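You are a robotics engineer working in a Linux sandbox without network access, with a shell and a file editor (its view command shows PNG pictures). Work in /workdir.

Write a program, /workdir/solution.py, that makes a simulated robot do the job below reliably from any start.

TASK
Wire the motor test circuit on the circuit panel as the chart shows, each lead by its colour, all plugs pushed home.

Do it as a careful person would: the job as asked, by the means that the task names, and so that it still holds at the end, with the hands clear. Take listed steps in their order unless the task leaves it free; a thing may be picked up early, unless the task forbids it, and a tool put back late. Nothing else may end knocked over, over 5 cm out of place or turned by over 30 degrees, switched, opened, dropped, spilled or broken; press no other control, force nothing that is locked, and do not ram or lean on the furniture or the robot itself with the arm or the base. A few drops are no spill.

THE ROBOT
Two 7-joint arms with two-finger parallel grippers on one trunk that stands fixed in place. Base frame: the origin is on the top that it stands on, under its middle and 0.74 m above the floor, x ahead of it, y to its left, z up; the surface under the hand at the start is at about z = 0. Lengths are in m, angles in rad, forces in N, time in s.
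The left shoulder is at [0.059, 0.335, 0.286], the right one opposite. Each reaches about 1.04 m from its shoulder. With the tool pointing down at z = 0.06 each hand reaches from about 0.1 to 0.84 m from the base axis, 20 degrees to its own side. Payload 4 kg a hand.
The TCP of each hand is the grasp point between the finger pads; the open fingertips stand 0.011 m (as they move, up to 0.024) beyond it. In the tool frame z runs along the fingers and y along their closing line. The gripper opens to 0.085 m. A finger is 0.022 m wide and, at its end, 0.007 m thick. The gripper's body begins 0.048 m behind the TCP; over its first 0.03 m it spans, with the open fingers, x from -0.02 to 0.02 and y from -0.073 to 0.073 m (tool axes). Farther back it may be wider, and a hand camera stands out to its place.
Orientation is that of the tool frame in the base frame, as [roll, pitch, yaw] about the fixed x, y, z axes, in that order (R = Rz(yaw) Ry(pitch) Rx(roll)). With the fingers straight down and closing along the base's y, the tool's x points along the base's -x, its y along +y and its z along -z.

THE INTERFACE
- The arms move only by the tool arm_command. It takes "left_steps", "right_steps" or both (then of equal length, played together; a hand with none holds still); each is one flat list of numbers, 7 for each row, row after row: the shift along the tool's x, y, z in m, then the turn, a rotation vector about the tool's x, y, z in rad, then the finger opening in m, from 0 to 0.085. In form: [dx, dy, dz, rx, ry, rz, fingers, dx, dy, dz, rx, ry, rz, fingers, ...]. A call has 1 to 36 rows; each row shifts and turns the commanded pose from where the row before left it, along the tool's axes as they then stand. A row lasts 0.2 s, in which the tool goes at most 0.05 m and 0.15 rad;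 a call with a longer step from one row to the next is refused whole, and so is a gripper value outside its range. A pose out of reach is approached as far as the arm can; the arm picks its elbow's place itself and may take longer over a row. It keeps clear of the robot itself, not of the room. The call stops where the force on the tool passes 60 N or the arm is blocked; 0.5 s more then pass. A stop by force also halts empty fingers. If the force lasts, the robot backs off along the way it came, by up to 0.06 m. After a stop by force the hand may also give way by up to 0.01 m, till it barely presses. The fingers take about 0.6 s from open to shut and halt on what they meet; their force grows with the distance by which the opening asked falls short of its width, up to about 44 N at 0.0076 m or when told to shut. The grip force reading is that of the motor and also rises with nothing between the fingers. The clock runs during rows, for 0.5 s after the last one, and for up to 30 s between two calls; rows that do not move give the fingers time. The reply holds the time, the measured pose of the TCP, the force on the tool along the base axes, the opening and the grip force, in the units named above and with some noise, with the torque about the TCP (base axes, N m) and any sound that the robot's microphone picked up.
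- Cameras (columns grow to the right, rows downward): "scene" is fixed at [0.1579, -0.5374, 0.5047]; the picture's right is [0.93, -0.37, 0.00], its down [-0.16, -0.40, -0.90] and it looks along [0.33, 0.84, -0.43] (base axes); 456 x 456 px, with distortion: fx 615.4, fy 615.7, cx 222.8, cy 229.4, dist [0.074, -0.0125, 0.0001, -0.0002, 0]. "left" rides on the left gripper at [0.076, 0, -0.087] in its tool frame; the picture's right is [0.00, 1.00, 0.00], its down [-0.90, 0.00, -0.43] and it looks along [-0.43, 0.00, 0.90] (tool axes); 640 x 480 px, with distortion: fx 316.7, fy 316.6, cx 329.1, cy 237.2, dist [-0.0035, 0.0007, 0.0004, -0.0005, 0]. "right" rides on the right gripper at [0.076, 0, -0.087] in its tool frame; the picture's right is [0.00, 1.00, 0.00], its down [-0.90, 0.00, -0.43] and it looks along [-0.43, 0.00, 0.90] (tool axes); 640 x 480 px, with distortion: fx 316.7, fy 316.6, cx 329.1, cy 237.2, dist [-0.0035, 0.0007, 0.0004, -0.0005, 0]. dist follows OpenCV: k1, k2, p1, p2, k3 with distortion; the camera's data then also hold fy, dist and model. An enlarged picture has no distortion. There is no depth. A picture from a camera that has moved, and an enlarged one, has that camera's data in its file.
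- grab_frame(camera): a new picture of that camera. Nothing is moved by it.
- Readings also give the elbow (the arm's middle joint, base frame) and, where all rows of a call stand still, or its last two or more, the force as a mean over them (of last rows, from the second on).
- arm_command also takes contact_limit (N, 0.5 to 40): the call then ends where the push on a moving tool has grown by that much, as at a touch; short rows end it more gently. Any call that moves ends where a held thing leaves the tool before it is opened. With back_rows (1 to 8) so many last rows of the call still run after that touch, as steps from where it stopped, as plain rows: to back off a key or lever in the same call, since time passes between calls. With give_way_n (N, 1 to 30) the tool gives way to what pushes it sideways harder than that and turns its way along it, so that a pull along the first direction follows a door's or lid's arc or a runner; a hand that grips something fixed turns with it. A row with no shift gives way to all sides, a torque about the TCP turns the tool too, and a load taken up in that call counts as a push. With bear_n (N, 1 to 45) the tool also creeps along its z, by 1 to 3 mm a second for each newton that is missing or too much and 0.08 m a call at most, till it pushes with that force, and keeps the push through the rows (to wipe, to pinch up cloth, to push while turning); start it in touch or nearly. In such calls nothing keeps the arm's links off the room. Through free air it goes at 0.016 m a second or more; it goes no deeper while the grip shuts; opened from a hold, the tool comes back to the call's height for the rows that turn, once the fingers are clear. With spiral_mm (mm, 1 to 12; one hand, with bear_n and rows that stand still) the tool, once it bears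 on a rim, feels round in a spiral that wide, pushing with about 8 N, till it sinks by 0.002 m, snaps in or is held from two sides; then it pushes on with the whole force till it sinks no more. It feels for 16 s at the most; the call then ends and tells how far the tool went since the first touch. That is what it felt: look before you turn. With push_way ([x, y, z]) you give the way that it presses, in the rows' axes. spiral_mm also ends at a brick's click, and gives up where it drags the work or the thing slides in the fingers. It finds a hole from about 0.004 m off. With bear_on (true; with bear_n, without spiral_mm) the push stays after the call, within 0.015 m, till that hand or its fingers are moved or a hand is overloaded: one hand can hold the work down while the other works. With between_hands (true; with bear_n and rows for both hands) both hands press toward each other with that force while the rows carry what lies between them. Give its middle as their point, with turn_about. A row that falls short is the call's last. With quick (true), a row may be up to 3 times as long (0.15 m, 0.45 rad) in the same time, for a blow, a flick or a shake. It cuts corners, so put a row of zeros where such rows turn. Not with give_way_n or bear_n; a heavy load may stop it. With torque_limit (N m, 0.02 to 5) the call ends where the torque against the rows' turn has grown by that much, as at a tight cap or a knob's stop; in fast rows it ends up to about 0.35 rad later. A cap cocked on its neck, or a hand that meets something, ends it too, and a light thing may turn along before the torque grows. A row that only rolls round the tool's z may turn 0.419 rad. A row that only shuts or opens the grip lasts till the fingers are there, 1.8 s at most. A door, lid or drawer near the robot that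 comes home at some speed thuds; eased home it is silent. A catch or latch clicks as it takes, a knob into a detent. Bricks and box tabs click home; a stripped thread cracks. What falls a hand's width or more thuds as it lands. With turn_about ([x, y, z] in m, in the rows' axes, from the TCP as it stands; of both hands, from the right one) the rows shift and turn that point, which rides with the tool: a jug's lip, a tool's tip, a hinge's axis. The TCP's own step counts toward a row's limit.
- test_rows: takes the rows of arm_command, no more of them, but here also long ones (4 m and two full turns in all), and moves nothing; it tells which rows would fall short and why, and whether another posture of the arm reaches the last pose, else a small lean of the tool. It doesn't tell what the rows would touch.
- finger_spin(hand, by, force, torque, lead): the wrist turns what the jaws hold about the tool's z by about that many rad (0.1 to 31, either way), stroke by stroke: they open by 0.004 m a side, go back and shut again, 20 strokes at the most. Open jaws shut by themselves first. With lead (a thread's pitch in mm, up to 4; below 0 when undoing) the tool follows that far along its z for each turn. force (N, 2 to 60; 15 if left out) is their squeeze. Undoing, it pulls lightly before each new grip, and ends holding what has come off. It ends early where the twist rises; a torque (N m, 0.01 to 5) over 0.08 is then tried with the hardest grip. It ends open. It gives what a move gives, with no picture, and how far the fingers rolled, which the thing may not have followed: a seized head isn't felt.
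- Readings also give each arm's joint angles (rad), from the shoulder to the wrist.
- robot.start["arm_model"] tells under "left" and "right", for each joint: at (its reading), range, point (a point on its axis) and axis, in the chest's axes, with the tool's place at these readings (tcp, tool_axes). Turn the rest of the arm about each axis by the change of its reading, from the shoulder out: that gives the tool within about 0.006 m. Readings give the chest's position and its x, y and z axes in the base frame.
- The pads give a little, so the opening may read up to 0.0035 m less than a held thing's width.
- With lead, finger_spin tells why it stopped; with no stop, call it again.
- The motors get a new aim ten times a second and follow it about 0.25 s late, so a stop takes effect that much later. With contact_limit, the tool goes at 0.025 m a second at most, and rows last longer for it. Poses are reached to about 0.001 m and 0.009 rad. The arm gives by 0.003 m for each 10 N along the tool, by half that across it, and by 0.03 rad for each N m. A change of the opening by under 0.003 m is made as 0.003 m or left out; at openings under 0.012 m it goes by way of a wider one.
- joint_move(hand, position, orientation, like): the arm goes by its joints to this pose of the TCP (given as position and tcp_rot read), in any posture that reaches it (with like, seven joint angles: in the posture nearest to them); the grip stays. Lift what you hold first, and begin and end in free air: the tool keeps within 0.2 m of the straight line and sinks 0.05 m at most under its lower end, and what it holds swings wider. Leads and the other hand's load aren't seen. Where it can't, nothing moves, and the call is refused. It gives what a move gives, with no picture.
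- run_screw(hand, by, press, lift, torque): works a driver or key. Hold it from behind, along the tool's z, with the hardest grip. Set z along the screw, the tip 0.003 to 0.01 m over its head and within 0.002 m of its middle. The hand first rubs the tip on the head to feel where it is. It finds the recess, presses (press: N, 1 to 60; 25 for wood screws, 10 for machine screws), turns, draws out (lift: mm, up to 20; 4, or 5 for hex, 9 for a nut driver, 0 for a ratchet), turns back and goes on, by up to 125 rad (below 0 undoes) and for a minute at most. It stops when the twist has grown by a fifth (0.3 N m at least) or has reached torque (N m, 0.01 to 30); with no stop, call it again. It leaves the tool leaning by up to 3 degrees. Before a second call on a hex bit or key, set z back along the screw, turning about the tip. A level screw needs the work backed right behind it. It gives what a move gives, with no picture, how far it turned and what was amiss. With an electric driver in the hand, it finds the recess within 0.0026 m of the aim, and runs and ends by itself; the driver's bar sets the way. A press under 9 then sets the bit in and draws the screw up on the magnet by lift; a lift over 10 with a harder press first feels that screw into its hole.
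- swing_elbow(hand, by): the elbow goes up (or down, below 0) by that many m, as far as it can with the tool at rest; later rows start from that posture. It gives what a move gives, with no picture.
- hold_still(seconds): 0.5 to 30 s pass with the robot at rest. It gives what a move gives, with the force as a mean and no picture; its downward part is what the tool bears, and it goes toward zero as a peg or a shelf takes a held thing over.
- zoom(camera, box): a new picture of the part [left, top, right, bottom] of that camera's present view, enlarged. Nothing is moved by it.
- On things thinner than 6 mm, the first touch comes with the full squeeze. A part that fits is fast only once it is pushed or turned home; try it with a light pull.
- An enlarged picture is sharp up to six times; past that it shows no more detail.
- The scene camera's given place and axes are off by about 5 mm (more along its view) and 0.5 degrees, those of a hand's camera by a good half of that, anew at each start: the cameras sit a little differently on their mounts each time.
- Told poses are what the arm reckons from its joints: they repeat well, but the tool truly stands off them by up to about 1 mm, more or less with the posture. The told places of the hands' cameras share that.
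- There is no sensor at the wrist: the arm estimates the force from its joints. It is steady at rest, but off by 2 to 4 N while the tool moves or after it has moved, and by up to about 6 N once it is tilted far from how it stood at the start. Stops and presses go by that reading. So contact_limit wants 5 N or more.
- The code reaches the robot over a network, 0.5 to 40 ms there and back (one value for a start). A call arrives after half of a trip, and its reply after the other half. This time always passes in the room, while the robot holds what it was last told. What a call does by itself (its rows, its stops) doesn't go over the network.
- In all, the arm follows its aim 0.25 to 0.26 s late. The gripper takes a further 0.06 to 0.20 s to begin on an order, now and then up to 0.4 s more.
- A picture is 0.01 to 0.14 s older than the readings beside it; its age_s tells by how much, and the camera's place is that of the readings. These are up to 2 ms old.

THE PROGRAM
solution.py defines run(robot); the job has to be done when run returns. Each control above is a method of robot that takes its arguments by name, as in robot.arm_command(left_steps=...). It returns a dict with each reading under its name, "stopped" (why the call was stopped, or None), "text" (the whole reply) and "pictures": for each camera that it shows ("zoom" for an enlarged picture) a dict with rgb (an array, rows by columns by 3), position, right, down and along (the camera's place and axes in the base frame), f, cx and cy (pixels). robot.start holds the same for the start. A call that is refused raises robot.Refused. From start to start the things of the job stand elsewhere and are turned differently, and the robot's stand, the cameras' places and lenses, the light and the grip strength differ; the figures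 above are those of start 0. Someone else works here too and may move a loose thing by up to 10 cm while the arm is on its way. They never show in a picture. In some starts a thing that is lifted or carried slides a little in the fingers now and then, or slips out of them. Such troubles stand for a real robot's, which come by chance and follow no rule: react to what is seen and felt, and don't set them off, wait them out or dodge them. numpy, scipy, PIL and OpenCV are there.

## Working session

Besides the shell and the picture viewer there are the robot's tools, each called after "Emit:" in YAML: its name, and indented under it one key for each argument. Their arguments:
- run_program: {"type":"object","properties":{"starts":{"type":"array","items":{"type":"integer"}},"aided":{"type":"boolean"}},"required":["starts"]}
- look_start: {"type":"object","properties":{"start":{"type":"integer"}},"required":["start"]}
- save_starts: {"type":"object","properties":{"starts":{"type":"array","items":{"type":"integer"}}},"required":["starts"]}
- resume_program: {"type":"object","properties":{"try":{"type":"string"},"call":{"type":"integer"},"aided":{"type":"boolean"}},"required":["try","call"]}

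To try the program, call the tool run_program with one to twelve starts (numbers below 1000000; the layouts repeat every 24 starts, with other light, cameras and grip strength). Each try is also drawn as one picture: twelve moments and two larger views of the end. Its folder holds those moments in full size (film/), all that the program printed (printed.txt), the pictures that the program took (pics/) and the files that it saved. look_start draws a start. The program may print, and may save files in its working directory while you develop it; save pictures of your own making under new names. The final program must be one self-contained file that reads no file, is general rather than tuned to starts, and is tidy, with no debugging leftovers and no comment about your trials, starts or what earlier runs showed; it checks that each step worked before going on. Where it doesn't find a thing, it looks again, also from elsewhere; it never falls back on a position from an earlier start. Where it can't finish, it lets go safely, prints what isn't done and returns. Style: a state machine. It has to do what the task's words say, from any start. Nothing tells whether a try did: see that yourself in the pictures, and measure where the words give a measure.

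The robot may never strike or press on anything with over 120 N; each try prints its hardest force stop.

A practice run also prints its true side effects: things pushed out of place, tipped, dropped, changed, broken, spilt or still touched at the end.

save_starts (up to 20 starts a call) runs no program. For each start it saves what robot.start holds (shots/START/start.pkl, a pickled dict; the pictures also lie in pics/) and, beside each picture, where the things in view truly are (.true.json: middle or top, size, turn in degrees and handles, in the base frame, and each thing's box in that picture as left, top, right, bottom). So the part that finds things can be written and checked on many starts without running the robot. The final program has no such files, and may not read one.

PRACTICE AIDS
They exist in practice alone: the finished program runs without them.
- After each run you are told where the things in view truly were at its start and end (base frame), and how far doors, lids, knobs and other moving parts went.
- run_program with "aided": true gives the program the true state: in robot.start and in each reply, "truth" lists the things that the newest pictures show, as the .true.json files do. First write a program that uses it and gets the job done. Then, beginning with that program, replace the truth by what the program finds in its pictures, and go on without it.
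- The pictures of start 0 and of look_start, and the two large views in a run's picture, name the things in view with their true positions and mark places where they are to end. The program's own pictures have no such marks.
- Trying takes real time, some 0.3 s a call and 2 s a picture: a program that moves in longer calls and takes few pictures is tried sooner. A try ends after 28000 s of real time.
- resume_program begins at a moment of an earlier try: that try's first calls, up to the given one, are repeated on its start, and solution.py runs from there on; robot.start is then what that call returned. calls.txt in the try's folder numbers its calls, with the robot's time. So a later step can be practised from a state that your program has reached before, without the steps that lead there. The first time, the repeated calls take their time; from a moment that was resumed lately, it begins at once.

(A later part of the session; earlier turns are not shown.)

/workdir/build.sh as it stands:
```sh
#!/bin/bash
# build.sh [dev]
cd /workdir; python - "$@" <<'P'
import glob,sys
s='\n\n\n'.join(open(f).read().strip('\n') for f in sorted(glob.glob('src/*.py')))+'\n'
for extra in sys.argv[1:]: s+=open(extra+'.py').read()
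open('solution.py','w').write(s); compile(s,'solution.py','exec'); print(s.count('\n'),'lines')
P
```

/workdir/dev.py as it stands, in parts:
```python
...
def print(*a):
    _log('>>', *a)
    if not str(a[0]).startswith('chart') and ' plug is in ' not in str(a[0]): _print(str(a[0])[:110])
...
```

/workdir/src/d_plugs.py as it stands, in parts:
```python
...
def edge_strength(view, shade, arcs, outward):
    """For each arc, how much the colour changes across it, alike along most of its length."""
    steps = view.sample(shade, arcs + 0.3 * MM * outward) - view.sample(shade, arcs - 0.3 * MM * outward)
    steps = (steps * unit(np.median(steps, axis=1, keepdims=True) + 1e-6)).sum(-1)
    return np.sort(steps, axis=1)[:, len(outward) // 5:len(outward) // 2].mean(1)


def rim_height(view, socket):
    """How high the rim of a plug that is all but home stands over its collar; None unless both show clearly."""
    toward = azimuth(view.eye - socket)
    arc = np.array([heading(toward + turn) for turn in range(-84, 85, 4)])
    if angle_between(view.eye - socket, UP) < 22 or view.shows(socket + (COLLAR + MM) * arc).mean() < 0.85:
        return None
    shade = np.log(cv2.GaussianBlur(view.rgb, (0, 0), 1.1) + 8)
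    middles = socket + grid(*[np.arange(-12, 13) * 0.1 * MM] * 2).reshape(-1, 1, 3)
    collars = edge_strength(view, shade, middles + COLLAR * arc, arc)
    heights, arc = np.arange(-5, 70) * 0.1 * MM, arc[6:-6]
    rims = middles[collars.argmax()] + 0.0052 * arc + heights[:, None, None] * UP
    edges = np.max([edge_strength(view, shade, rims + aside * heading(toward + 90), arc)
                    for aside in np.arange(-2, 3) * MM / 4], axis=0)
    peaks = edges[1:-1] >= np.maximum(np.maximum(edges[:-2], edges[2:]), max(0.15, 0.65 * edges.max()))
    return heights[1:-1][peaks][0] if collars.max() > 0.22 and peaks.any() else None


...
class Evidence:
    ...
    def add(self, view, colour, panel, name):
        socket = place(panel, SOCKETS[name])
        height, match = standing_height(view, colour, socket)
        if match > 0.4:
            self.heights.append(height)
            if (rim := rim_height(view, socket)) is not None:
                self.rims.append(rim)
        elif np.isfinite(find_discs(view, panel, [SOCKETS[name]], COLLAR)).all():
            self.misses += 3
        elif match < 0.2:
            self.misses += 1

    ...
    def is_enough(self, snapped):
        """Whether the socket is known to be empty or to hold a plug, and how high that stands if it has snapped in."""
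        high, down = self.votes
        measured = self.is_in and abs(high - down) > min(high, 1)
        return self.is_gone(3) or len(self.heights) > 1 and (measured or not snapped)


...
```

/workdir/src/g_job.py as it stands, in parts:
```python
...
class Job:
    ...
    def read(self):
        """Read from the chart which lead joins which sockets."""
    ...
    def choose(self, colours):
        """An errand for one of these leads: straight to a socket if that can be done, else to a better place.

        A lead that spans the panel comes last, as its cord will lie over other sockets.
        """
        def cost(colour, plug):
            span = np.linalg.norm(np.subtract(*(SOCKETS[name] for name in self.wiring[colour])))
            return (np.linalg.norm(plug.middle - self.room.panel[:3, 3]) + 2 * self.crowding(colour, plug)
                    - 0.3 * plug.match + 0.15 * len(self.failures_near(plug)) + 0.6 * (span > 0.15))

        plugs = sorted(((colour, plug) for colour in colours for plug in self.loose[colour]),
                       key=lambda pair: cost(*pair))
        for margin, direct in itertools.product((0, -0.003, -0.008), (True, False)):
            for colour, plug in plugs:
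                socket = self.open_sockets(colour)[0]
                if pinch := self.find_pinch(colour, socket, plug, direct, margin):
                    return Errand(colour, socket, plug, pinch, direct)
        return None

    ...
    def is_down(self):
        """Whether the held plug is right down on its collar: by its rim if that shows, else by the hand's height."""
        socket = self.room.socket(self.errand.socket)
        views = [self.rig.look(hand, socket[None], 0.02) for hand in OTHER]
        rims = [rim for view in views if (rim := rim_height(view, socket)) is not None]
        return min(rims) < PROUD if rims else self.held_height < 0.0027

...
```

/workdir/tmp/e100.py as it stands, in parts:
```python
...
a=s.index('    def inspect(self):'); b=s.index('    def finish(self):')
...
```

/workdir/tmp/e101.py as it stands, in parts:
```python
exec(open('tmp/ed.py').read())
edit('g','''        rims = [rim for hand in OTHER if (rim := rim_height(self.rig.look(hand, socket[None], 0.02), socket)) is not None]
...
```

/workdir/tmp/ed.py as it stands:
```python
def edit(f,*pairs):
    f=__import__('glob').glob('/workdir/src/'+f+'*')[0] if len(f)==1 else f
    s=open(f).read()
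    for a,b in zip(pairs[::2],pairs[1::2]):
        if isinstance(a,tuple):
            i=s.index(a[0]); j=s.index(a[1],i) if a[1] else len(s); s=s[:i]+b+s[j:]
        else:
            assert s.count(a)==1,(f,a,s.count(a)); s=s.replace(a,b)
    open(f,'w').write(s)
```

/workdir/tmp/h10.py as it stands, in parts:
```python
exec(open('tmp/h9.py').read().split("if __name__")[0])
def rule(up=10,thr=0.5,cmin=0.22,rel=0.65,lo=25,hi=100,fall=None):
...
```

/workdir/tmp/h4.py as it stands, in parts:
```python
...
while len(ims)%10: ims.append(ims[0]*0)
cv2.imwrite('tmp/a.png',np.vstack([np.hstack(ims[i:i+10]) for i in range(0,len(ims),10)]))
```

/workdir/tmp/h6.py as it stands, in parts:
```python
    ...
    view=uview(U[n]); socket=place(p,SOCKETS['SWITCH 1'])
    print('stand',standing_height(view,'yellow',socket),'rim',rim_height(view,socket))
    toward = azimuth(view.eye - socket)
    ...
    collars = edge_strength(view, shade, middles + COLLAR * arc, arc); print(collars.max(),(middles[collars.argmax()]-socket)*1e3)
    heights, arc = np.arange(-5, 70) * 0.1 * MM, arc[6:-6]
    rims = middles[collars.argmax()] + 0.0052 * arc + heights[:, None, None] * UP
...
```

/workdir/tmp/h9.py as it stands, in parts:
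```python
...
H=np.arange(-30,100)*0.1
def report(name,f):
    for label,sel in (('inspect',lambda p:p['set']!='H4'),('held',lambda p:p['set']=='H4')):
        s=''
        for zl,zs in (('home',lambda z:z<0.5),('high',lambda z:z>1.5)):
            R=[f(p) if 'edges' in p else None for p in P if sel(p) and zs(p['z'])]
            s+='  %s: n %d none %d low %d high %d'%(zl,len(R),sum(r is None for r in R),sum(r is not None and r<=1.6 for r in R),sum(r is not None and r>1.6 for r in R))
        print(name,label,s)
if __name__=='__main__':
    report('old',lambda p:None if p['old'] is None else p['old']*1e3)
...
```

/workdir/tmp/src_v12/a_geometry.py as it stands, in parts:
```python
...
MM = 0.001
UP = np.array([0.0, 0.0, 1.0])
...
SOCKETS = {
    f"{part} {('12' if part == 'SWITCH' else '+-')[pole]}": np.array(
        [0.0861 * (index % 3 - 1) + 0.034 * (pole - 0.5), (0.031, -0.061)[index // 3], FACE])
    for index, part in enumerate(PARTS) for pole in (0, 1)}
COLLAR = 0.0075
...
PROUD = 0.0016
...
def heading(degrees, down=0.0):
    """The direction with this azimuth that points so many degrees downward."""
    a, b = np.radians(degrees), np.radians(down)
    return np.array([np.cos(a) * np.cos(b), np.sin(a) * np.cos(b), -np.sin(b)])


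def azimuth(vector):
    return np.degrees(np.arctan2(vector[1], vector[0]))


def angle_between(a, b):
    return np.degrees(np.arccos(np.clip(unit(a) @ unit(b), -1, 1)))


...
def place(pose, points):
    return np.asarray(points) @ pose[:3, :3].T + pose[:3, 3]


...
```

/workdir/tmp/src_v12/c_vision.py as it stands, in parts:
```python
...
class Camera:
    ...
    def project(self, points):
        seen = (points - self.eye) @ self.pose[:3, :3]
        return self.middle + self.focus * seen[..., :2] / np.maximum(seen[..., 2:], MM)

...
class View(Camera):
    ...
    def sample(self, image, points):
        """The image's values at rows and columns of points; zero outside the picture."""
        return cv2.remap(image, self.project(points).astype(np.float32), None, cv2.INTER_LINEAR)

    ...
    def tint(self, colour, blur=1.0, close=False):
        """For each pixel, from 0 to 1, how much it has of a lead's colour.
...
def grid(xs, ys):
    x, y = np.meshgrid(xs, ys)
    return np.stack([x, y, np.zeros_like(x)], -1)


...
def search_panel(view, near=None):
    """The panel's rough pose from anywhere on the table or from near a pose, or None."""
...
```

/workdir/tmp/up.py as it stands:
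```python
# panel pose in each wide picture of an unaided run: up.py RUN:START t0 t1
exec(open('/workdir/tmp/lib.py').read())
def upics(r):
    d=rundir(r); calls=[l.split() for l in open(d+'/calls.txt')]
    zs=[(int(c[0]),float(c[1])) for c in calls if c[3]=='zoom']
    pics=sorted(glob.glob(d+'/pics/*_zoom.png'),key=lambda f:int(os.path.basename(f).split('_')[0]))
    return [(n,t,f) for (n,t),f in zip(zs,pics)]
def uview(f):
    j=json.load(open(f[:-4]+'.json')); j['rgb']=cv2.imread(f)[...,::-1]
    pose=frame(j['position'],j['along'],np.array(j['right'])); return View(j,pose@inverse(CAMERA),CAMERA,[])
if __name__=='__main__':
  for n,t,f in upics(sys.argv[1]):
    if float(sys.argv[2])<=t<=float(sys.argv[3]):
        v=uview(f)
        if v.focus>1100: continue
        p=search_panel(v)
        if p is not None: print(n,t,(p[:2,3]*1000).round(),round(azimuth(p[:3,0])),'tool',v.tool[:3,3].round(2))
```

```bash
cd /workdir; export OMP_NUM_THREADS=1 OPENBLAS_NUM_THREADS=1; cat > tmp/h12.py <<'P'
exec(open('tmp/h9.py').read().split("if __name__")[0])
import collections
def rule(up=15,thr=0.3,cmin=0.22,rel=0.65,lo=25,hi=81,far=None):
    def f(p):
        own=np.median(p['own'].astype(float),axis=1); e=p['edges'][lo:hi].copy(); h=H[lo:hi]
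        pk=np.flatnonzero(e[1:-1]>=np.maximum(np.maximum(e[:-2],e[2:]),max(0.15,rel*e.max())))+1
        if p['c']<=cmin or not len(pk): return None
        best=pk[np.argmax(own[lo+pk+up]>thr)]
        if far and own[min(lo+best+far,129)]<thr: return None
        return h[best]
    return f
for args in (dict(),dict(far=40),dict(far=60),dict(rel=0.55),dict(rel=0.55,far=60,cmin=0.19),dict(up=10,far=60)):
    f=rule(**args); report(str(args),f)
    G=collections.defaultdict(list)
    for p in P:
        if p['set']!='H4': G[p['set'],p['r'],p['name'],round(p['z'])].append(p)
    c=collections.Counter()
    for k,ps in G.items():
        rims=[r for p in ps if 'edges' in p and p['stand'][1]>0.4 and (r:=f(p)) is not None]
        hi=sum(r>1.6 for r in rims); lo=len(rims)-hi
        c[k[3],'norim' if not rims else 'proud' if hi>=max(lo,1) else 'down']+=1
    print('   ',sorted(c.items()))
P
python tmp/h12.py
```

```text
{} inspect   home: n 1063 none 309 low 749 high 5  high: n 37 none 19 low 1 high 17
{} held   home: n 201 none 119 low 80 high 2  high: n 8 none 5 low 0 high 3
    [((0, 'down'), 493), ((0, 'norim'), 70), ((0, 'proud'), 5), ((1, 'down'), 5), ((1, 'norim'), 2), ((1, 'proud'), 2), ((2, 'norim'), 3), ((2, 'proud'), 2), ((3, 'proud'), 4)]
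{'far': 40} inspect   home: n 1063 none 380 low 680 high 3  high: n 37 none 24 low 0 high 13
{'far': 40} held   home: n 201 none 122 low 77 high 2  high: n 8 none 5 low 0 high 3
    [((0, 'down'), 470), ((0, 'norim'), 95), ((0, 'proud'), 3), ((1, 'down'), 5), ((1, 'norim'), 2), ((1, 'proud'), 2), ((2, 'norim'), 3), ((2, 'proud'), 2), ((3, 'proud'), 4)]
{'far': 60} inspect   home: n 1063 none 338 low 720 high 5  high: n 37 none 24 low 0 high 13
{'far': 60} held   home: n 201 none 129 low 70 high 2  high: n 8 none 5 low 0 high 3
    [((0, 'down'), 482), ((0, 'norim'), 81), ((0, 'proud'), 5), ((1, 'down'), 5), ((1, 'norim'), 2), ((1, 'proud'), 2), ((2, 'norim'), 3), ((2, 'proud'), 2), ((3, 'proud'), 4)]
{'rel': 0.55} inspect   home: n 1063 none 304 low 756 high 3  high: n 37 none 19 low 2 high 16
{'rel': 0.55} held   home: n 201 none 119 low 80 high 2  high: n 8 none 5 low 0 high 3
    [((0, 'down'), 496), ((0, 'norim'), 69), ((0, 'proud'), 3), ((1, 'down'), 5), ((1, 'norim'), 2), ((1, 'proud'), 2), ((2, 'norim'), 3), ((2, 'proud'), 2), ((3, 'proud'), 4)]
{'rel': 0.55, 'far': 60, 'cmin': 0.19} inspect   home: n 1063 none 316 low 741 high 6  high: n 37 none 24 low 1 high 12
{'rel': 0.55, 'far': 60, 'cmin': 0.19} held   home: n 201 none 129 low 70 high 2  high: n 8 none 5 low 0 high 3
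    [((0, 'down'), 484), ((0, 'norim'), 78), ((0, 'proud'), 6), ((1, 'down'), 5), ((1, 'norim'), 2), ((1, 'proud'), 2), ((2, 'norim'), 3), ((2, 'proud'), 2), ((3, 'proud'), 4)]
{'up': 10, 'far': 60} inspect   home: n 1063 none 338 low 720 high 5  high: n 37 none 24 low 0 high 13
{'up': 10, 'far': 60} held   home: n 201 none 129 low 70 high 2  high: n 8 none 5 low 0 high 3
    [((0, 'down'), 482), ((0, 'norim'), 81), ((0, 'proud'), 5), ((1, 'down'), 5), ((1, 'norim'), 2), ((1, 'proud'), 2), ((2, 'norim'), 3), ((2, 'proud'), 2), ((3, 'proud'), 4)]
```

```bash
cd /workdir; export OMP_NUM_THREADS=1 OPENBLAS_NUM_THREADS=1; python - <<'P'
exec(open('tmp/ed.py').read())
edit('d', '''def rim_height(view, socket):
    """How high the rim of a plug that is all but home stands over its collar; None unless both show clearly."""
''', '''def rim_height(view, colour, socket):
    """How high the rim of a plug that is all but home stands over its collar; None unless both show clearly.

    The plug's colour begins at its rim, which tells that from the edge of its shadow.
    """
''', '''np.arange(-5, 70) * 0.1 * MM''', '''np.arange(-5, 51) * 0.1 * MM''',
'''    peaks = edges[1:-1] >= np.maximum(np.maximum(edges[:-2], edges[2:]), max(0.15, 0.65 * edges.max()))
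    return heights[1:-1][peaks][0] if collars.max() > 0.22 and peaks.any() else None
''', '''    least = np.maximum(np.maximum(edges[:-2], edges[2:]), max(0.15, 0.65 * edges.max()))
    peaks = 1 + np.flatnonzero(edges[1:-1] >= least)
    if collars.max() < 0.22 or not len(peaks):
        return None
    coloured = np.median(view.sample(view.tint(colour, close=True), rims[peaks] + 0.0015 * UP), axis=1) > 0.3
    return heights[peaks[coloured.argmax()]]
''', '''rim_height(view, socket)) is not None:''', '''rim_height(view, colour, socket)) is not None:''',
'''        measured = self.is_in and abs(high - down) > min(high, 1)
''', '''        doubtful = high > 0 or min(self.heights, default=0) > PROUD
        measured = self.is_in and abs(high - down) >= (2 if doubtful else 1)
''')
edit('g', '''rim_height(view, socket)) is not None]''', '''rim_height(view, self.errand.colour, socket)) is not None]''',
'''        A lead that spans the panel comes last, as its cord will lie over other sockets.
''', '''        The farther apart a lead's sockets are, the later it comes, as its cord will lie over other sockets.
''', '''0.6 * (span > 0.15))''', '''10 * min(span, 0.18))''')
P
sed -i 's/rim_height(view,socket)/rim_height(view,"yellow",socket)/' tmp/h6.py; python - <<'P'
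exec(open('/workdir/tmp/up.py').read().split("if __name__")[0])
U={n:f for n,t,f in upics('056:362')}
for w,n in ((517,522),(528,533)):
    p=search_panel(uview(U[w])); view=uview(U[n]); socket=place(p,SOCKETS['SWITCH 1'])
    print([[ (lambda r: r and round(r*1e3,1))(rim_height(view,'yellow',socket+(dx*MM,dy*MM,0))) for dx in (-1,0,1,2,3)] for dy in (-2,-1,0,1)])
P
awk 'length>120' src/*.py; ./build.sh dev
```

```text
[[None, None, None, None, None], [None, None, None, None, None], [None, None, None, None, None], [None, None, None, None, None]]
[[None, None, None, None, None], [None, None, None, None, None], [None, None, None, None, None], [None, None, None, None, None]]
2902 lines
```

```bash
cd /workdir; export OMP_NUM_THREADS=1 OPENBLAS_NUM_THREADS=1; python - <<'P'
exec(open('/workdir/tmp/up.py').read().split("if __name__")[0])
U={n:f for n,t,f in upics('056:362')}
ims=[]
for w,n in ((517,522),(528,533)):
    p=search_panel(uview(U[w])); view=uview(U[n]); socket=place(p,SOCKETS['SWITCH 1'])
    print(p[:3,3]*1e3,azimuth(p[:3,0]),angle_between(view.eye-socket,UP))
    toward = azimuth(view.eye - socket)
    arc = np.array([heading(toward + turn) for turn in range(-84, 85, 4)])
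    shade = np.log(cv2.GaussianBlur(view.rgb, (0, 0), 1.1) + 8)
    middles = socket + grid(*[np.arange(-40, 41) * 0.1 * MM] * 2).reshape(-1, 1, 3)
    collars = edge_strength(view, shade, middles + COLLAR * arc, arc); m=middles[collars.argmax()]; print(collars.max(),(m-socket)*1e3)
    im=np.ascontiguousarray(view.rgb[...,::-1].astype(np.uint8))
    for q in view.project(m+COLLAR*arc): cv2.circle(im,tuple(int(x) for x in q),1,(255,0,255),-1)
    for q in view.project(socket+COLLAR*arc): cv2.circle(im,tuple(int(x) for x in q),1,(255,255,0),-1)
    ims.append(cv2.resize(im[120:330,220:430],None,fx=3,fy=3))
    heights, arc = np.arange(-5, 51) * 0.1 * MM, arc[6:-6]
    rims = m + 0.0052 * arc + heights[:, None, None] * UP
    edges = np.max([edge_strength(view, shade, rims + aside * heading(toward + 90), arc) for aside in np.arange(-2, 3) * MM / 4], axis=0)
    print(edges[::3].round(2))
    print(np.median(view.sample(view.tint('yellow',close=True),rims),axis=1)[::3].round(2))
cv2.imwrite('tmp/a.png',np.hstack(ims))
P
```

```text
[315. 177.   0.] -91.0 48.85708119880659
0.21057265 [[ 2.7 -0.7  0. ]]
[0.27 0.26 0.19 0.12 0.05 0.03 0.02 0.02 0.03 0.04 0.03 0.04 0.04 0.04 0.03 0.03 0.04 0.04 0.03]
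[0.84 0.95 0.97 0.98 0.98 0.98 0.98 0.98 0.98 0.98 0.98 0.99 0.99 0.99 0.99 0.99 1.   1.   1.  ]
[318. 174.   0.] -90.0 38.363637607072135
0.22097874 [[1.3 0.5 0. ]]
[0.24 0.28 0.31 0.32 0.3  0.25 0.22 0.2  0.19 0.14 0.16 0.32 0.46 0.37 0.23 0.15 0.09 0.05 0.04]
[0.   0.   0.   0.   0.   0.   0.02 0.07 0.16 0.3  0.52 0.76 0.93 0.98 0.99 0.99 0.99 0.99 1.  ]
```

View /workdir/tmp/a.png

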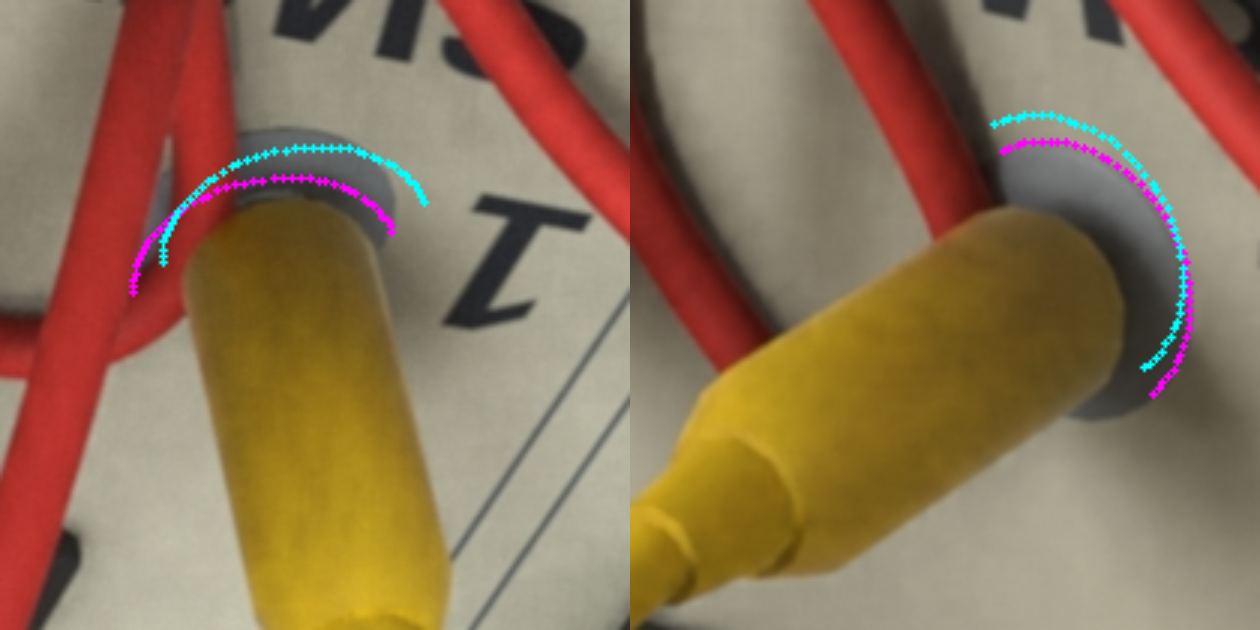

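```bash
cd /workdir; export OMP_NUM_THREADS=1 OPENBLAS_NUM_THREADS=1; sed -i 's/^for args in .*/for args in (dict(),dict(cmin=0.19),dict(cmin=0.17)):/' tmp/h12.py; python tmp/h12.py; for d in runs/055_start*/log.txt runs/046_start*/log.txt; do s=${d#*start}; s=${s%/*}; echo -n "$((s%24)):"; grep -o ">> [a-z]* plug is in" $d | awk '{print substr($2,1,1)}' | uniq | tr -d '\n'; echo -n " "; done; for d in runs/056_start*/printed.txt runs/04[78]_start*/printed.txt; do s=${d#*start}; s=${s%/*}; echo -n "$((s%24)):"; grep -o "^[a-z]* plug is in" $d | cut -c1 | uniq | tr -d '\n'; echo -n " "; done
```

```text
{} inspect   home: n 1063 none 309 low 749 high 5  high: n 37 none 19 low 1 high 17
{} held   home: n 201 none 119 low 80 high 2  high: n 8 none 5 low 0 high 3
    [((0, 'down'), 493), ((0, 'norim'), 70), ((0, 'proud'), 5), ((1, 'down'), 5), ((1, 'norim'), 2), ((1, 'proud'), 2), ((2, 'norim'), 3), ((2, 'proud'), 2), ((3, 'proud'), 4)]
{'cmin': 0.19} inspect   home: n 1063 none 289 low 766 high 8  high: n 37 none 19 low 1 high 17
{'cmin': 0.19} held   home: n 201 none 119 low 80 high 2  high: n 8 none 5 low 0 high 3
    [((0, 'down'), 494), ((0, 'norim'), 66), ((0, 'proud'), 8), ((1, 'down'), 5), ((1, 'norim'), 2), ((1, 'proud'), 2), ((2, 'norim'), 3), ((2, 'proud'), 2), ((3, 'proud'), 4)]
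{'cmin': 0.17} inspect   home: n 1063 none 279 low 775 high 9  high: n 37 none 19 low 1 high 17
{'cmin': 0.17} held   home: n 201 none 118 low 81 high 2  high: n 8 none 4 low 0 high 4
    [((0, 'down'), 498), ((0, 'norim'), 64), ((0, 'proud'), 6), ((1, 'down'), 5), ((1, 'norim'), 2), ((1, 'proud'), 2), ((2, 'norim'), 3), ((2, 'proud'), 2), ((3, 'proud'), 4)]
1:rbyg 4:byrg 5:ybrgy 8:byrg 10:grby 11:bygr 12:byrg 13:ybrg 15:ybrg 16:byrg 21:bryg 23:byrg 21:bryg 23:byrg 4:byrg 5:ybrg 10:rbyg 11:bryg 15:ybrg 21:bryg 23:byrg 4:byrg 11:byrg 15:ybrg 0:byrg 1:rbyg 2:bryg 3:byrg 4:byrg 5:ybrg 6:bryg 7:rbygy 8:byrg 9:rbyg 10:rbyg 11:bygr 0:ybrg 1:rbyg 2:bryg 3:byrg 4:byrg 5:ybrg 6:bryg 7:rbyg 8:byrg 9:rbyg 10:rbyg 11:bybrg 12:byrg 13:ybrg 14:rybg 15:ybrg 16:byrgy 17:byrg 18:bryg 19:byrg 20:rbyg 21:bryg 22:bryg 23:byrg 
```

```bash
cd /workdir; sed -i 's/collars.max() < 0.22 or/collars.max() < 0.19 or/' src/d_plugs.py; ./build.sh dev; df -h /workdir | tail -1
```

```text
2902 lines
/dev/vda        252G   15G   67G  18% /
```

Emit:
run_program:
  starts: [385,386,389,390,391,393,394,398,399,402,404,405]
  aided: true

```text
start 385: the program ran to its end; ended at 695 s after 396 calls; force stops 0; side effects: none; picture: runs/057_start385/film.png
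truly, at the start (base frame, m): red patch lead middle [0.351, 0.553, 0.002]; red plug middle [0.243, 0.531, 0.006], turned -70.0 degrees; red plug middle [0.254, 0.499, 0.006], turned -70.0 degrees; yellow patch lead middle [0.379, 0.636, 0.002]; yellow plug middle [0.27, 0.618, 0.006], turned -72.0 degrees; yellow plug middle [0.28, 0.586, 0.006], turned -72.0 degrees; blue patch lead middle [0.555, 0.51, 0.002]; blue plug middle [0.445, 0.505, 0.006], turned -79.0 degrees; blue plug middle [0.452, 0.472, 0.006], turned -79.0 degrees; green patch lead middle [0.34, 0.399, 0.002]; green plug middle [0.23, 0.388, 0.006], turned -76.0 degrees; green plug middle [0.238, 0.355, 0.006], turned -76.0 degrees; wiring chart middle [0.555, 0.129, 0.133], turned -88.0 degrees; circuit panel middle [0.258, 0.176, 0.028], turned -87.0 degrees; calculator middle [0.57, -0.33, 0.01], turned -82.0 degrees
truly, at the end (base frame, m): red patch lead middle [0.299, 0.203, 0.079]; red plug middle [0.29, 0.161, 0.05], turned -86.0 degrees; red plug middle [0.283, 0.28, 0.05], turned -61.0 degrees; yellow patch lead middle [0.236, 0.215, 0.065]; yellow plug middle [0.196, 0.189, 0.05], turned 115.0 degrees; yellow plug middle [0.288, 0.195, 0.05], turned -47.0 degrees; blue patch lead middle [0.144, 0.143, 0.076]; blue plug middle [0.201, 0.104, 0.05], turned -65.0 degrees; blue plug middle [0.198, 0.155, 0.05], turned 54.0 degrees; green patch lead middle [0.242, 0.137, 0.081]; green plug middle [0.204, 0.069, 0.05], turned 70.0 degrees; green plug middle [0.285, 0.247, 0.05], turned -70.0 degrees; circuit panel middle [0.258, 0.176, 0.028], turned -86.0 degrees; wiring chart middle [0.555, 0.129, 0.133], turned -88.0 degrees
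done: all plugs are home
t=695 calls=396

start 386: the program ran to its end; ended at 731 s after 437 calls; force stops 0; side effects: none; picture: runs/057_start386/film.png
truly, at the start (base frame, m): red patch lead middle [0.414, 0.503, 0.002]; red plug middle [0.312, 0.507, 0.006], turned -78.0 degrees; red plug middle [0.302, 0.472, 0.006], turned -78.0 degrees; yellow patch lead middle [0.509, 0.5, 0.004]; yellow plug middle [0.408, 0.535, 0.006], turned -99.0 degrees; yellow plug middle [0.397, 0.508, 0.006], turned -99.0 degrees; blue patch lead middle [0.401, 0.423, 0.002]; blue plug middle [0.291, 0.425, 0.006], turned -84.0 degrees; blue plug middle [0.294, 0.392, 0.006], turned -84.0 degrees; green patch lead middle [0.527, 0.351, 0.002]; green plug middle [0.426, 0.396, 0.006], turned -105.0 degrees; green plug middle [0.417, 0.363, 0.006], turned -105.0 degrees; circuit panel middle [0.318, 0.178, 0.028], turned -90.0 degrees; wiring chart middle [0.598, 0.074, 0.133], turned -93.0 degrees
truly, at the end (base frame, m): red patch lead middle [0.352, 0.255, 0.073]; red plug middle [0.348, 0.16, 0.05], turned -154.0 degrees; red plug middle [0.347, 0.28, 0.05], turned -79.0 degrees; yellow patch lead middle [0.311, 0.24, 0.064]; yellow plug middle [0.255, 0.193, 0.05], turned 124.0 degrees; yellow plug middle [0.348, 0.194, 0.05], turned -45.0 degrees; blue patch lead middle [0.209, 0.152, 0.113]; blue plug middle [0.256, 0.107, 0.05], turned -28.0 degrees; blue plug middle [0.256, 0.159, 0.05], turned 157.0 degrees; green patch lead middle [0.326, 0.146, 0.108]; green plug middle [0.347, 0.246, 0.05], turned -72.0 degrees; green plug middle [0.256, 0.073, 0.05], turned 43.0 degrees; circuit panel middle [0.317, 0.177, 0.028], turned -90.0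 degrees; wiring chart middle [0.598, 0.074, 0.133], turned -93.0 degrees
done: all plugs are home
t=731 calls=437

start 389: the program ran to its end; ended at 704 s after 419 calls; force stops 0; side effects: none; picture: runs/057_start389/film.png
truly, at the start (base frame, m): red patch lead middle [0.347, 0.249, 0.002]; red plug middle [0.262, 0.319, 0.006], turned -118.0 degrees; red plug middle [0.244, 0.291, 0.006], turned -121.0 degrees; yellow patch lead middle [0.321, 0.143, 0.002]; yellow plug middle [0.212, 0.157, 0.006], turned -88.0 degrees; yellow plug middle [0.212, 0.123, 0.006], turned -88.0 degrees; blue patch lead middle [0.381, 0.28, 0.004]; blue plug middle [0.282, 0.234, 0.006], turned -58.0 degrees; blue plug middle [0.301, 0.202, 0.006], turned -53.0 degrees; green patch lead middle [0.56, 0.101, 0.002]; green plug middle [0.449, 0.106, 0.006], turned -84.0 degrees; green plug middle [0.453, 0.072, 0.006], turned -84.0 degrees; circuit panel middle [0.25, -0.1, 0.028], turned -116.0 degrees; wiring chart middle [0.541, -0.268, 0.133], turned -92.0 degrees
truly, at the end (base frame, m): red patch lead middle [0.345, -0.096, 0.11]; red plug middle [0.27, -0.128, 0.05], turned -180.0 degrees; red plug middle [0.322, -0.02, 0.05], turned -101.0 degrees; yellow patch lead middle [0.281, -0.07, 0.073]; yellow plug middle [0.202, -0.058, 0.05], turned 11.0 degrees; yellow plug middle [0.285, -0.098, 0.05], turned -104.0 degrees; blue patch lead middle [0.196, -0.072, 0.066]; blue plug middle [0.165, -0.136, 0.05], turned -75.0 degrees; blue plug middle [0.187, -0.089, 0.05], turned 43.0 degrees; green patch lead middle [0.262, -0.125, 0.097]; green plug middle [0.15, -0.166, 0.05], turned -51.0 degrees; green plug middle [0.307, -0.051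, 0.05], turned -104.0 degrees; circuit panel middle [0.25, -0.1, 0.028], turned -116.0 degrees; wiring chart middle [0.541, -0.268, 0.133], turned -92.0 degrees
done: all plugs are home
t=704 calls=419

start 390: the program ran to its end; ended at 646 s after 398 calls; force stops 0; side effects: none; picture: runs/057_start390/film.png
truly, at the start (base frame, m): red patch lead middle [0.323, 0.594, 0.002]; red plug middle [0.213, 0.592, 0.006], turned -80.0 degrees; red plug middle [0.218, 0.558, 0.006], turned -80.0 degrees; yellow patch lead middle [0.509, 0.604, 0.002]; yellow plug middle [0.402, 0.578, 0.006], turned -68.0 degrees; yellow plug middle [0.415, 0.547, 0.006], turned -68.0 degrees; blue patch lead middle [0.327, 0.446, 0.002]; blue plug middle [0.233, 0.504, 0.006], turned -113.0 degrees; blue plug middle [0.22, 0.473, 0.006], turned -113.0 degrees; green patch lead middle [0.532, 0.361, 0.002]; green plug middle [0.429, 0.402, 0.006], turned -103.0 degrees; green plug middle [0.421, 0.369, 0.006], turned -103.0 degrees; wiring chart middle [0.544, 0.105, 0.133], turned -91.0 degrees; circuit panel middle [0.268, 0.162, 0.028], turned -116.0 degrees
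truly, at the end (base frame, m): red patch lead middle [0.358, 0.168, 0.12]; red plug middle [0.288, 0.134, 0.05], turned 168.0 degrees; red plug middle [0.34, 0.242, 0.05], turned -101.0 degrees; yellow patch lead middle [0.305, 0.229, 0.069]; yellow plug middle [0.22, 0.204, 0.05], turned -68.0 degrees; yellow plug middle [0.303, 0.164, 0.05], turned -69.0 degrees; blue patch lead middle [0.219, 0.107, 0.072]; blue plug middle [0.183, 0.126, 0.05], turned 52.0 degrees; blue plug middle [0.205, 0.173, 0.05], turned -46.0 degrees; green patch lead middle [0.269, 0.159, 0.087]; green plug middle [0.168, 0.096, 0.05], turned 140.0 degrees; green plug middle [0.325, 0.211, 0.05], turned -98.0 degrees; circuit panel middle [0.268, 0.162, 0.028], turned -116.0 degrees; wiring chart middle [0.544, 0.105, 0.133], turned -91.0 degrees
done: all plugs are home
t=646 calls=398

start 391: the program ran to its end; ended at 739 s after 439 calls; force stops 0; side effects: none; picture: runs/057_start391/film.png
truly, at the start (base frame, m): red patch lead middle [0.362, 0.492, 0.005]; red plug middle [0.252, 0.489, 0.006], turned -79.0 degrees; red plug middle [0.259, 0.456, 0.006], turned -79.0 degrees; yellow patch lead middle [0.5, 0.539, 0.002]; yellow plug middle [0.391, 0.523, 0.006], turned -72.0 degrees; yellow plug middle [0.401, 0.49, 0.006], turned -72.0 degrees; blue patch lead middle [0.609, 0.419, 0.002]; blue plug middle [0.501, 0.442, 0.006], turned -93.0 degrees; blue plug middle [0.499, 0.408, 0.006], turned -93.0 degrees; green patch lead middle [0.36, 0.382, 0.002]; green plug middle [0.249, 0.389, 0.006], turned -85.0 degrees; green plug middle [0.252, 0.355, 0.006], turned -85.0 degrees; wiring chart middle [0.59, 0.02, 0.133], turned -83.0 degrees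; circuit panel middle [0.311, 0.161, 0.028], turned -78.0 degrees
truly, at the end (base frame, m): red patch lead middle [0.319, 0.251, 0.073]; red plug middle [0.32, 0.268, 0.05], turned -162.0 degrees; red plug middle [0.345, 0.151, 0.05], turned -152.0 degrees; yellow patch lead middle [0.292, 0.215, 0.062]; yellow plug middle [0.248, 0.165, 0.05], turned 34.0 degrees; yellow plug middle [0.338, 0.184, 0.05], turned -28.0 degrees; blue patch lead middle [0.202, 0.117, 0.077]; blue plug middle [0.255, 0.132, 0.05], turned 55.0 degrees; blue plug middle [0.266, 0.081, 0.05], turned -143.0 degrees; green patch lead middle [0.301, 0.154, 0.082]; green plug middle [0.273, 0.048, 0.05], turned -132.0 degrees; green plug middle [0.327, 0.235, 0.05], turned -64.0 degrees; circuit panel middle [0.311, 0.161, 0.028], turned -78.0 degrees; wiring chart middle [0.59, 0.02, 0.133], turned -83.0 degrees
done: all plugs are home
t=739 calls=439

start 393: the program ran to its end; ended at 955 s after 574 calls; force stops 0; side effects: none; picture: runs/057_start393/film.png
truly, at the start (base frame, m): red patch lead middle [0.387, 0.564, 0.007]; yellow patch lead middle [0.517, 0.645, 0.002]; yellow plug middle [0.408, 0.625, 0.006], turned -71.0 degrees; yellow plug middle [0.419, 0.593, 0.006], turned -71.0 degrees; blue patch lead middle [0.551, 0.529, 0.002]; blue plug middle [0.441, 0.545, 0.006], turned -90.0 degrees; blue plug middle [0.442, 0.511, 0.006], turned -90.0 degrees; green patch lead middle [0.388, 0.445, 0.002]; wiring chart middle [0.595, 0.142, 0.133], turned -86.0 degrees; circuit panel middle [0.287, 0.231, 0.028], turned -79.0 degrees
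truly, at the end (base frame, m): red patch lead middle [0.295, 0.28, 0.085]; red plug middle [0.295, 0.336, 0.05], turned -159.0 degrees; red plug middle [0.32, 0.218, 0.05], turned 24.0 degrees; yellow patch lead middle [0.279, 0.303, 0.077]; yellow plug middle [0.223, 0.232, 0.05], turned -80.0 degrees; yellow plug middle [0.313, 0.252, 0.05], turned -38.0 degrees; blue patch lead middle [0.263, 0.203, 0.085]; blue plug middle [0.241, 0.148, 0.05], turned 120.0 degrees; blue plug middle [0.23, 0.199, 0.05], turned -153.0 degrees; green patch lead middle [0.282, 0.182, 0.071]; green plug middle [0.248, 0.115, 0.05], turned 8.0 degrees; green plug middle [0.302, 0.302, 0.05], turned -54.0 degrees; circuit panel middle [0.286, 0.228, 0.028], turned -78.0 degrees; wiring chart middle [0.595, 0.142, 0.133], turned -86.0 degrees
insert: the right hand does not hold the blue plug
shove: two plugs lie together, with no room to part them
shove: the fingers did not shut on the blue plug alone
done: all plugs are home
t=955 calls=574

start 394: the program ran to its end; ended at 1134 s after 619 calls; force stops 0; side effects: none; picture: runs/057_start394/film.png
truly, at the start (base frame, m): red patch lead middle [0.308, 0.304, 0.002]; red plug middle [0.207, 0.26, 0.006], turned -58.0 degrees; red plug middle [0.225, 0.231, 0.006], turned -58.0 degrees; yellow patch lead middle [0.532, 0.288, 0.002]; yellow plug middle [0.426, 0.258, 0.006], turned -66.0 degrees; yellow plug middle [0.44, 0.227, 0.006], turned -66.0 degrees; blue patch lead middle [0.399, 0.187, 0.002]; blue plug middle [0.307, 0.247, 0.006], turned -115.0 degrees; blue plug middle [0.293, 0.216, 0.006], turned -115.0 degrees; green patch lead middle [0.492, 0.083, 0.002]; green plug middle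 [0.396, 0.138, 0.006], turned -111.0 degrees; green plug middle [0.384, 0.106, 0.006], turned -111.0 degrees; wiring chart middle [0.549, -0.173, 0.133], turned -90.0 degrees; circuit panel middle [0.238, -0.117, 0.028], turned -91.0 degrees
truly, at the end (base frame, m): red patch lead middle [0.244, -0.048, 0.074]; red plug middle [0.268, -0.134, 0.05], turned -111.0 degrees; red plug middle [0.27, -0.014, 0.05], turned -81.0 degrees; yellow patch lead middle [0.202, -0.058, 0.071]; yellow plug middle [0.177, -0.099, 0.05], turned 77.0 degrees; yellow plug middle [0.269, -0.1, 0.05], turned -107.0 degrees; blue patch lead middle [0.195, -0.123, 0.063]; blue plug middle [0.176, -0.185, 0.05], turned -57.0 degrees; blue plug middle [0.177, -0.133, 0.05], turned 74.0 degrees; green patch lead middle [0.211, -0.109, 0.09]; green plug middle [0.176, -0.219, 0.05], turned 60.0 degrees; green plug middle [0.269, -0.048, 0.05], turned -72.0 degrees; circuit panel middle [0.238, -0.117, 0.028], turned -91.0 degrees; wiring chart middle [0.549, -0.173, 0.133], turned -90.0 degrees; teal t-shirt middle [0.282, -0.707, 0.044], its own corners (two of the hem, then the upper outer ends) [[0.274, -0.613, 0.004], [0.301, -0.717, 0.002], [0.153, -0.626, 0.012], [0.342, -0.638, 0.001]], the middle of its top edge [0.25, -0.818, 0.004], 12% lying open
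insert: the green plug did not go into MOTOR -
insert: the green plug did not go into MOTOR -
insert: the green plug did not go into MOTOR -
insert: the green plug did not go into MOTOR -
insert: the green plug did not go into MOTOR -
done: all plugs are home
t=1134 calls=619

start 398: the program ran to its end; ended at 863 s after 498 calls; force stops 0; side effects: none; picture: runs/057_start398/film.png
truly, at the start (base frame, m): red patch lead middle [0.37, 0.43, 0.002]; red plug middle [0.265, 0.464, 0.006], turned -99.0 degrees; red plug middle [0.259, 0.43, 0.006], turned -99.0 degrees; yellow patch lead middle [0.468, 0.485, 0.002]; yellow plug middle [0.367, 0.528, 0.006], turned -104.0 degrees; yellow plug middle [0.358, 0.495, 0.006], turned -104.0 degrees; blue patch lead middle [0.581, 0.365, 0.002]; blue plug middle [0.498, 0.438, 0.006], turned -122.0 degrees; blue plug middle [0.48, 0.409, 0.006], turned -122.0 degrees; green patch lead middle [0.45, 0.39, 0.006]; green plug middle [0.341, 0.4, 0.006], turned -86.0 degrees; green plug middle [0.343, 0.366, 0.006], turned -86.0 degrees; circuit panel middle [0.32, 0.164, 0.028], turned -108.0 degrees; wiring chart middle [0.603, 0.069, 0.133], turned -90.0 degrees
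truly, at the end (base frame, m): red patch lead middle [0.363, 0.169, 0.073]; red plug middle [0.338, 0.134, 0.05], turned -74.0 degrees; red plug middle [0.372, 0.249, 0.05], turned -90.0 degrees; yellow patch lead middle [0.329, 0.236, 0.069]; yellow plug middle [0.259, 0.193, 0.05], turned -50.0 degrees; yellow plug middle [0.348, 0.167, 0.05], turned -60.0 degrees; blue patch lead middle [0.205, 0.155, 0.061]; blue plug middle [0.25, 0.161, 0.051], turned 61.0 degrees; blue plug middle [0.235, 0.111, 0.05], turned -115.0 degrees; green patch lead middle [0.307, 0.118, 0.077]; green plug middle [0.225, 0.078, 0.05], turned 72.0 degrees; green plug middle [0.362, 0.217, 0.05], turned 5.0 degrees; circuit panel middle [0.313, 0.159, 0.028], turned -107.0 degrees; wiring chart middle [0.603, 0.069, 0.133], turned -90.0 degrees; teal t-shirt middle [0.332, -0.457, 0.044], its own corners (two of the hem, then the upper outer ends) [[0.324, -0.363, 0.004], [0.352, -0.468, 0.002], [0.204, -0.376, 0.012], [0.392, -0.388, 0.001]], the middle of its top edge [0.3, -0.568, 0.004], 12% lying open
done: all plugs are home
t=863 calls=498

start 399: the program ran to its end; ended at 965 s after 549 calls; force stops 0; side effects: none; picture: runs/057_start399/film.png
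truly, at the start (base frame, m): red patch lead middle [0.393, 0.597, 0.002]; red plug middle [0.285, 0.575, 0.006], turned -70.0 degrees; red plug middle [0.296, 0.543, 0.006], turned -70.0 degrees; yellow patch lead middle [0.362, 0.322, 0.002]; yellow plug middle [0.271, 0.385, 0.006], turned -116.0 degrees; yellow plug middle [0.256, 0.354, 0.006], turned -116.0 degrees; blue patch lead middle [0.579, 0.451, 0.002]; blue plug middle [0.469, 0.461, 0.006], turned -87.0 degrees; blue plug middle [0.471, 0.427, 0.006], turned -87.0 degrees; green patch lead middle [0.573, 0.359, 0.002]; green plug middle [0.462, 0.364, 0.006], turned -84.0 degrees; green plug middle [0.466, 0.33, 0.006], turned -84.0 degrees; circuit panel middle [0.304, 0.165, 0.028], turned -96.0 degrees; wiring chart middle [0.591, 0.087, 0.133], turned -86.0 degrees
truly, at the end (base frame, m): red patch lead middle [0.314, 0.21, 0.069]; red plug middle [0.311, 0.169, 0.05], turned -87.0 degrees; red plug middle [0.298, 0.288, 0.05], turned -66.0 degrees; yellow patch lead middle [0.27, 0.248, 0.073]; yellow plug middle [0.216, 0.192, 0.05], turned -180.0 degrees; yellow plug middle [0.308, 0.202, 0.05], turned 12.0 degrees; blue patch lead middle [0.167, 0.134, 0.071]; blue plug middle [0.226, 0.107, 0.05], turned -91.0 degrees; blue plug middle [0.22, 0.158, 0.05], turned 57.0 degrees; green patch lead middle [0.268, 0.188, 0.105]; green plug middle [0.302, 0.254, 0.05], turned -64.0 degrees; green plug middle [0.229, 0.073, 0.05], turned 63.0 degrees; circuit panel middle [0.279, 0.182, 0.028], turned -84.0 degrees; teal t-shirt middle [0.332, -0.457, 0.044], its own corners (two of the hem, then the upper outer ends) [[0.324, -0.363, 0.004], [0.352, -0.468, 0.002], [0.204, -0.376, 0.012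], [0.392, -0.388, 0.001]], the middle of its top edge [0.3, -0.568, 0.004], 12% lying open; wiring chart middle [0.591, 0.087, 0.133], turned -86.0 degrees
approach: the blue plug is not where it was seen
done: all plugs are home
t=965 calls=549

start 402: the program ran to its end; ended at 659 s after 428 calls; force stops 0; side effects: none; picture: runs/057_start402/film.png
truly, at the start (base frame, m): red patch lead middle [0.367, 0.497, 0.002]; red plug middle [0.294, 0.58, 0.006], turned -130.0 degrees; red plug middle [0.272, 0.553, 0.006], turned -130.0 degrees; yellow patch lead middle [0.459, 0.496, 0.002]; yellow plug middle [0.376, 0.568, 0.006], turned -122.0 degrees; yellow plug middle [0.358, 0.54, 0.006], turned -122.0 degrees; blue patch lead middle [0.351, 0.416, 0.003]; blue plug middle [0.257, 0.471, 0.006], turned -111.0 degrees; blue plug middle [0.245, 0.439, 0.006], turned -111.0 degrees; green patch lead middle [0.453, 0.378, 0.002]; green plug middle [0.345, 0.403, 0.006], turned -95.0 degrees; green plug middle [0.342, 0.369, 0.006], turned -95.0 degrees; wiring chart middle [0.604, 0.086, 0.133], turned -91.0 degrees; circuit panel middle [0.283, 0.167, 0.028], turned -106.0 degrees
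truly, at the end (base frame, m): red patch lead middle [0.372, 0.186, 0.119]; red plug middle [0.308, 0.142, 0.05], turned -180.0 degrees; red plug middle [0.342, 0.257, 0.05], turned -93.0 degrees; yellow patch lead middle [0.308, 0.236, 0.071]; yellow plug middle [0.317, 0.175, 0.05], turned -66.0 degrees; yellow plug middle [0.229, 0.201, 0.05], turned 104.0 degrees; blue patch lead middle [0.164, 0.172, 0.078]; blue plug middle [0.205, 0.118, 0.05], turned -96.0 degrees; blue plug middle [0.219, 0.168, 0.05], turned 29.0 degrees; green patch lead middle [0.288, 0.165, 0.081]; green plug middle [0.195, 0.086, 0.05], turned -169.0 degrees; green plug middle [0.332, 0.225, 0.05], turned -69.0 degrees; circuit panel middle [0.283, 0.167, 0.028], turned -106.0 degrees; wiring chart middle [0.604, 0.086, 0.133], turned -91.0 degrees
done: all plugs are home
t=659 calls=428

start 404: the program ran to its end; ended at 673 s after 422 calls; force stops 0; side effects: none; picture: runs/057_start404/film.png
truly, at the start (base frame, m): red patch lead middle [0.319, 0.422, 0.002]; red plug middle [0.228, 0.484, 0.006], turned -115.0 degrees; red plug middle [0.213, 0.454, 0.006], turned -116.0 degrees; yellow patch lead middle [0.505, 0.495, 0.002]; yellow plug middle [0.398, 0.52, 0.006], turned -95.0 degrees; yellow plug middle [0.395, 0.486, 0.006], turned -95.0 degrees; blue patch lead middle [0.413, 0.443, 0.003]; blue plug middle [0.306, 0.473, 0.006], turned -97.0 degrees; blue plug middle [0.303, 0.438, 0.006], turned -95.0 degrees; green patch lead middle [0.338, 0.341, 0.002]; green plug middle [0.233, 0.374, 0.006], turned -99.0 degrees; wiring chart middle [0.551, 0.058, 0.133], turned -89.0 degrees; circuit panel middle [0.261, 0.147, 0.028], turned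 -91.0 degrees
truly, at the end (base frame, m): red patch lead middle [0.308, 0.13, 0.068]; red plug middle [0.299, 0.098, 0.05], turned 5.0 degrees; red plug middle [0.278, 0.216, 0.05], turned -60.0 degrees; yellow patch lead middle [0.255, 0.184, 0.074]; yellow plug middle [0.202, 0.116, 0.05], turned -100.0 degrees; yellow plug middle [0.293, 0.131, 0.05], turned -31.0 degrees; blue patch lead middle [0.15, 0.063, 0.095]; blue plug middle [0.208, 0.082, 0.05], turned 63.0 degrees; blue plug middle [0.217, 0.031, 0.05], turned 129.0 degrees; green patch lead middle [0.25, 0.065, 0.072]; green plug middle [0.223, -0.003, 0.05], turned -124.0 degrees; green plug middle [0.284, 0.182, 0.05], turned 78.0 degrees; circuit panel middle [0.265, 0.109, 0.028], turned -80.0 degrees; wiring chart middle [0.551, 0.058, 0.133], turned -89.0 degrees
done: all plugs are home
t=673 calls=422

start 405: the program ran to its end; ended at 838 s after 463 calls; force stops 0; side effects: none; picture: runs/057_start405/film.png
truly, at the start (base frame, m): red patch lead middle [0.361, 0.598, 0.002]; red plug middle [0.25, 0.604, 0.006], turned -84.0 degrees; red plug middle [0.254, 0.57, 0.006], turned -84.0 degrees; yellow patch lead middle [0.522, 0.564, 0.002]; yellow plug middle [0.412, 0.554, 0.006], turned -76.0 degrees; yellow plug middle [0.421, 0.521, 0.006], turned -76.0 degrees; blue patch lead middle [0.318, 0.365, 0.002]; blue plug middle [0.216, 0.409, 0.006], turned -104.0 degrees; blue plug middle [0.208, 0.376, 0.006], turned -104.0 degrees; green patch lead middle [0.462, 0.411, 0.002]; green plug middle [0.353, 0.429, 0.006], turned -91.0 degrees; green plug middle [0.352, 0.395, 0.006], turned -91.0 degrees; wiring chart middle [0.541, 0.14, 0.133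], turned -93.0 degrees; circuit panel middle [0.256, 0.156, 0.028], turned -99.0 degrees
truly, at the end (base frame, m): red patch lead middle [0.301, 0.168, 0.071]; red plug middle [0.283, 0.133, 0.05], turned -69.0 degrees; red plug middle [0.302, 0.251, 0.05], turned -81.0 degrees; yellow patch lead middle [0.271, 0.218, 0.077]; yellow plug middle [0.198, 0.181, 0.05], turned 105.0 degrees; yellow plug middle [0.289, 0.166, 0.05], turned -66.0 degrees; blue patch lead middle [0.151, 0.137, 0.059]; blue plug middle [0.184, 0.096, 0.05], turned -23.0 degrees; blue plug middle [0.192, 0.148, 0.05], turned 156.0 degrees; green patch lead middle [0.265, 0.122, 0.111]; green plug middle [0.178, 0.063, 0.05], turned -88.0 degrees; green plug middle [0.297, 0.218, 0.05], turned -143.0 degrees; circuit panel middle [0.255, 0.155, 0.028], turned -99.0 degrees; wiring chart middle [0.541, 0.14, 0.133], turned -93.0 degrees
done: all plugs are home
t=838 calls=463
```

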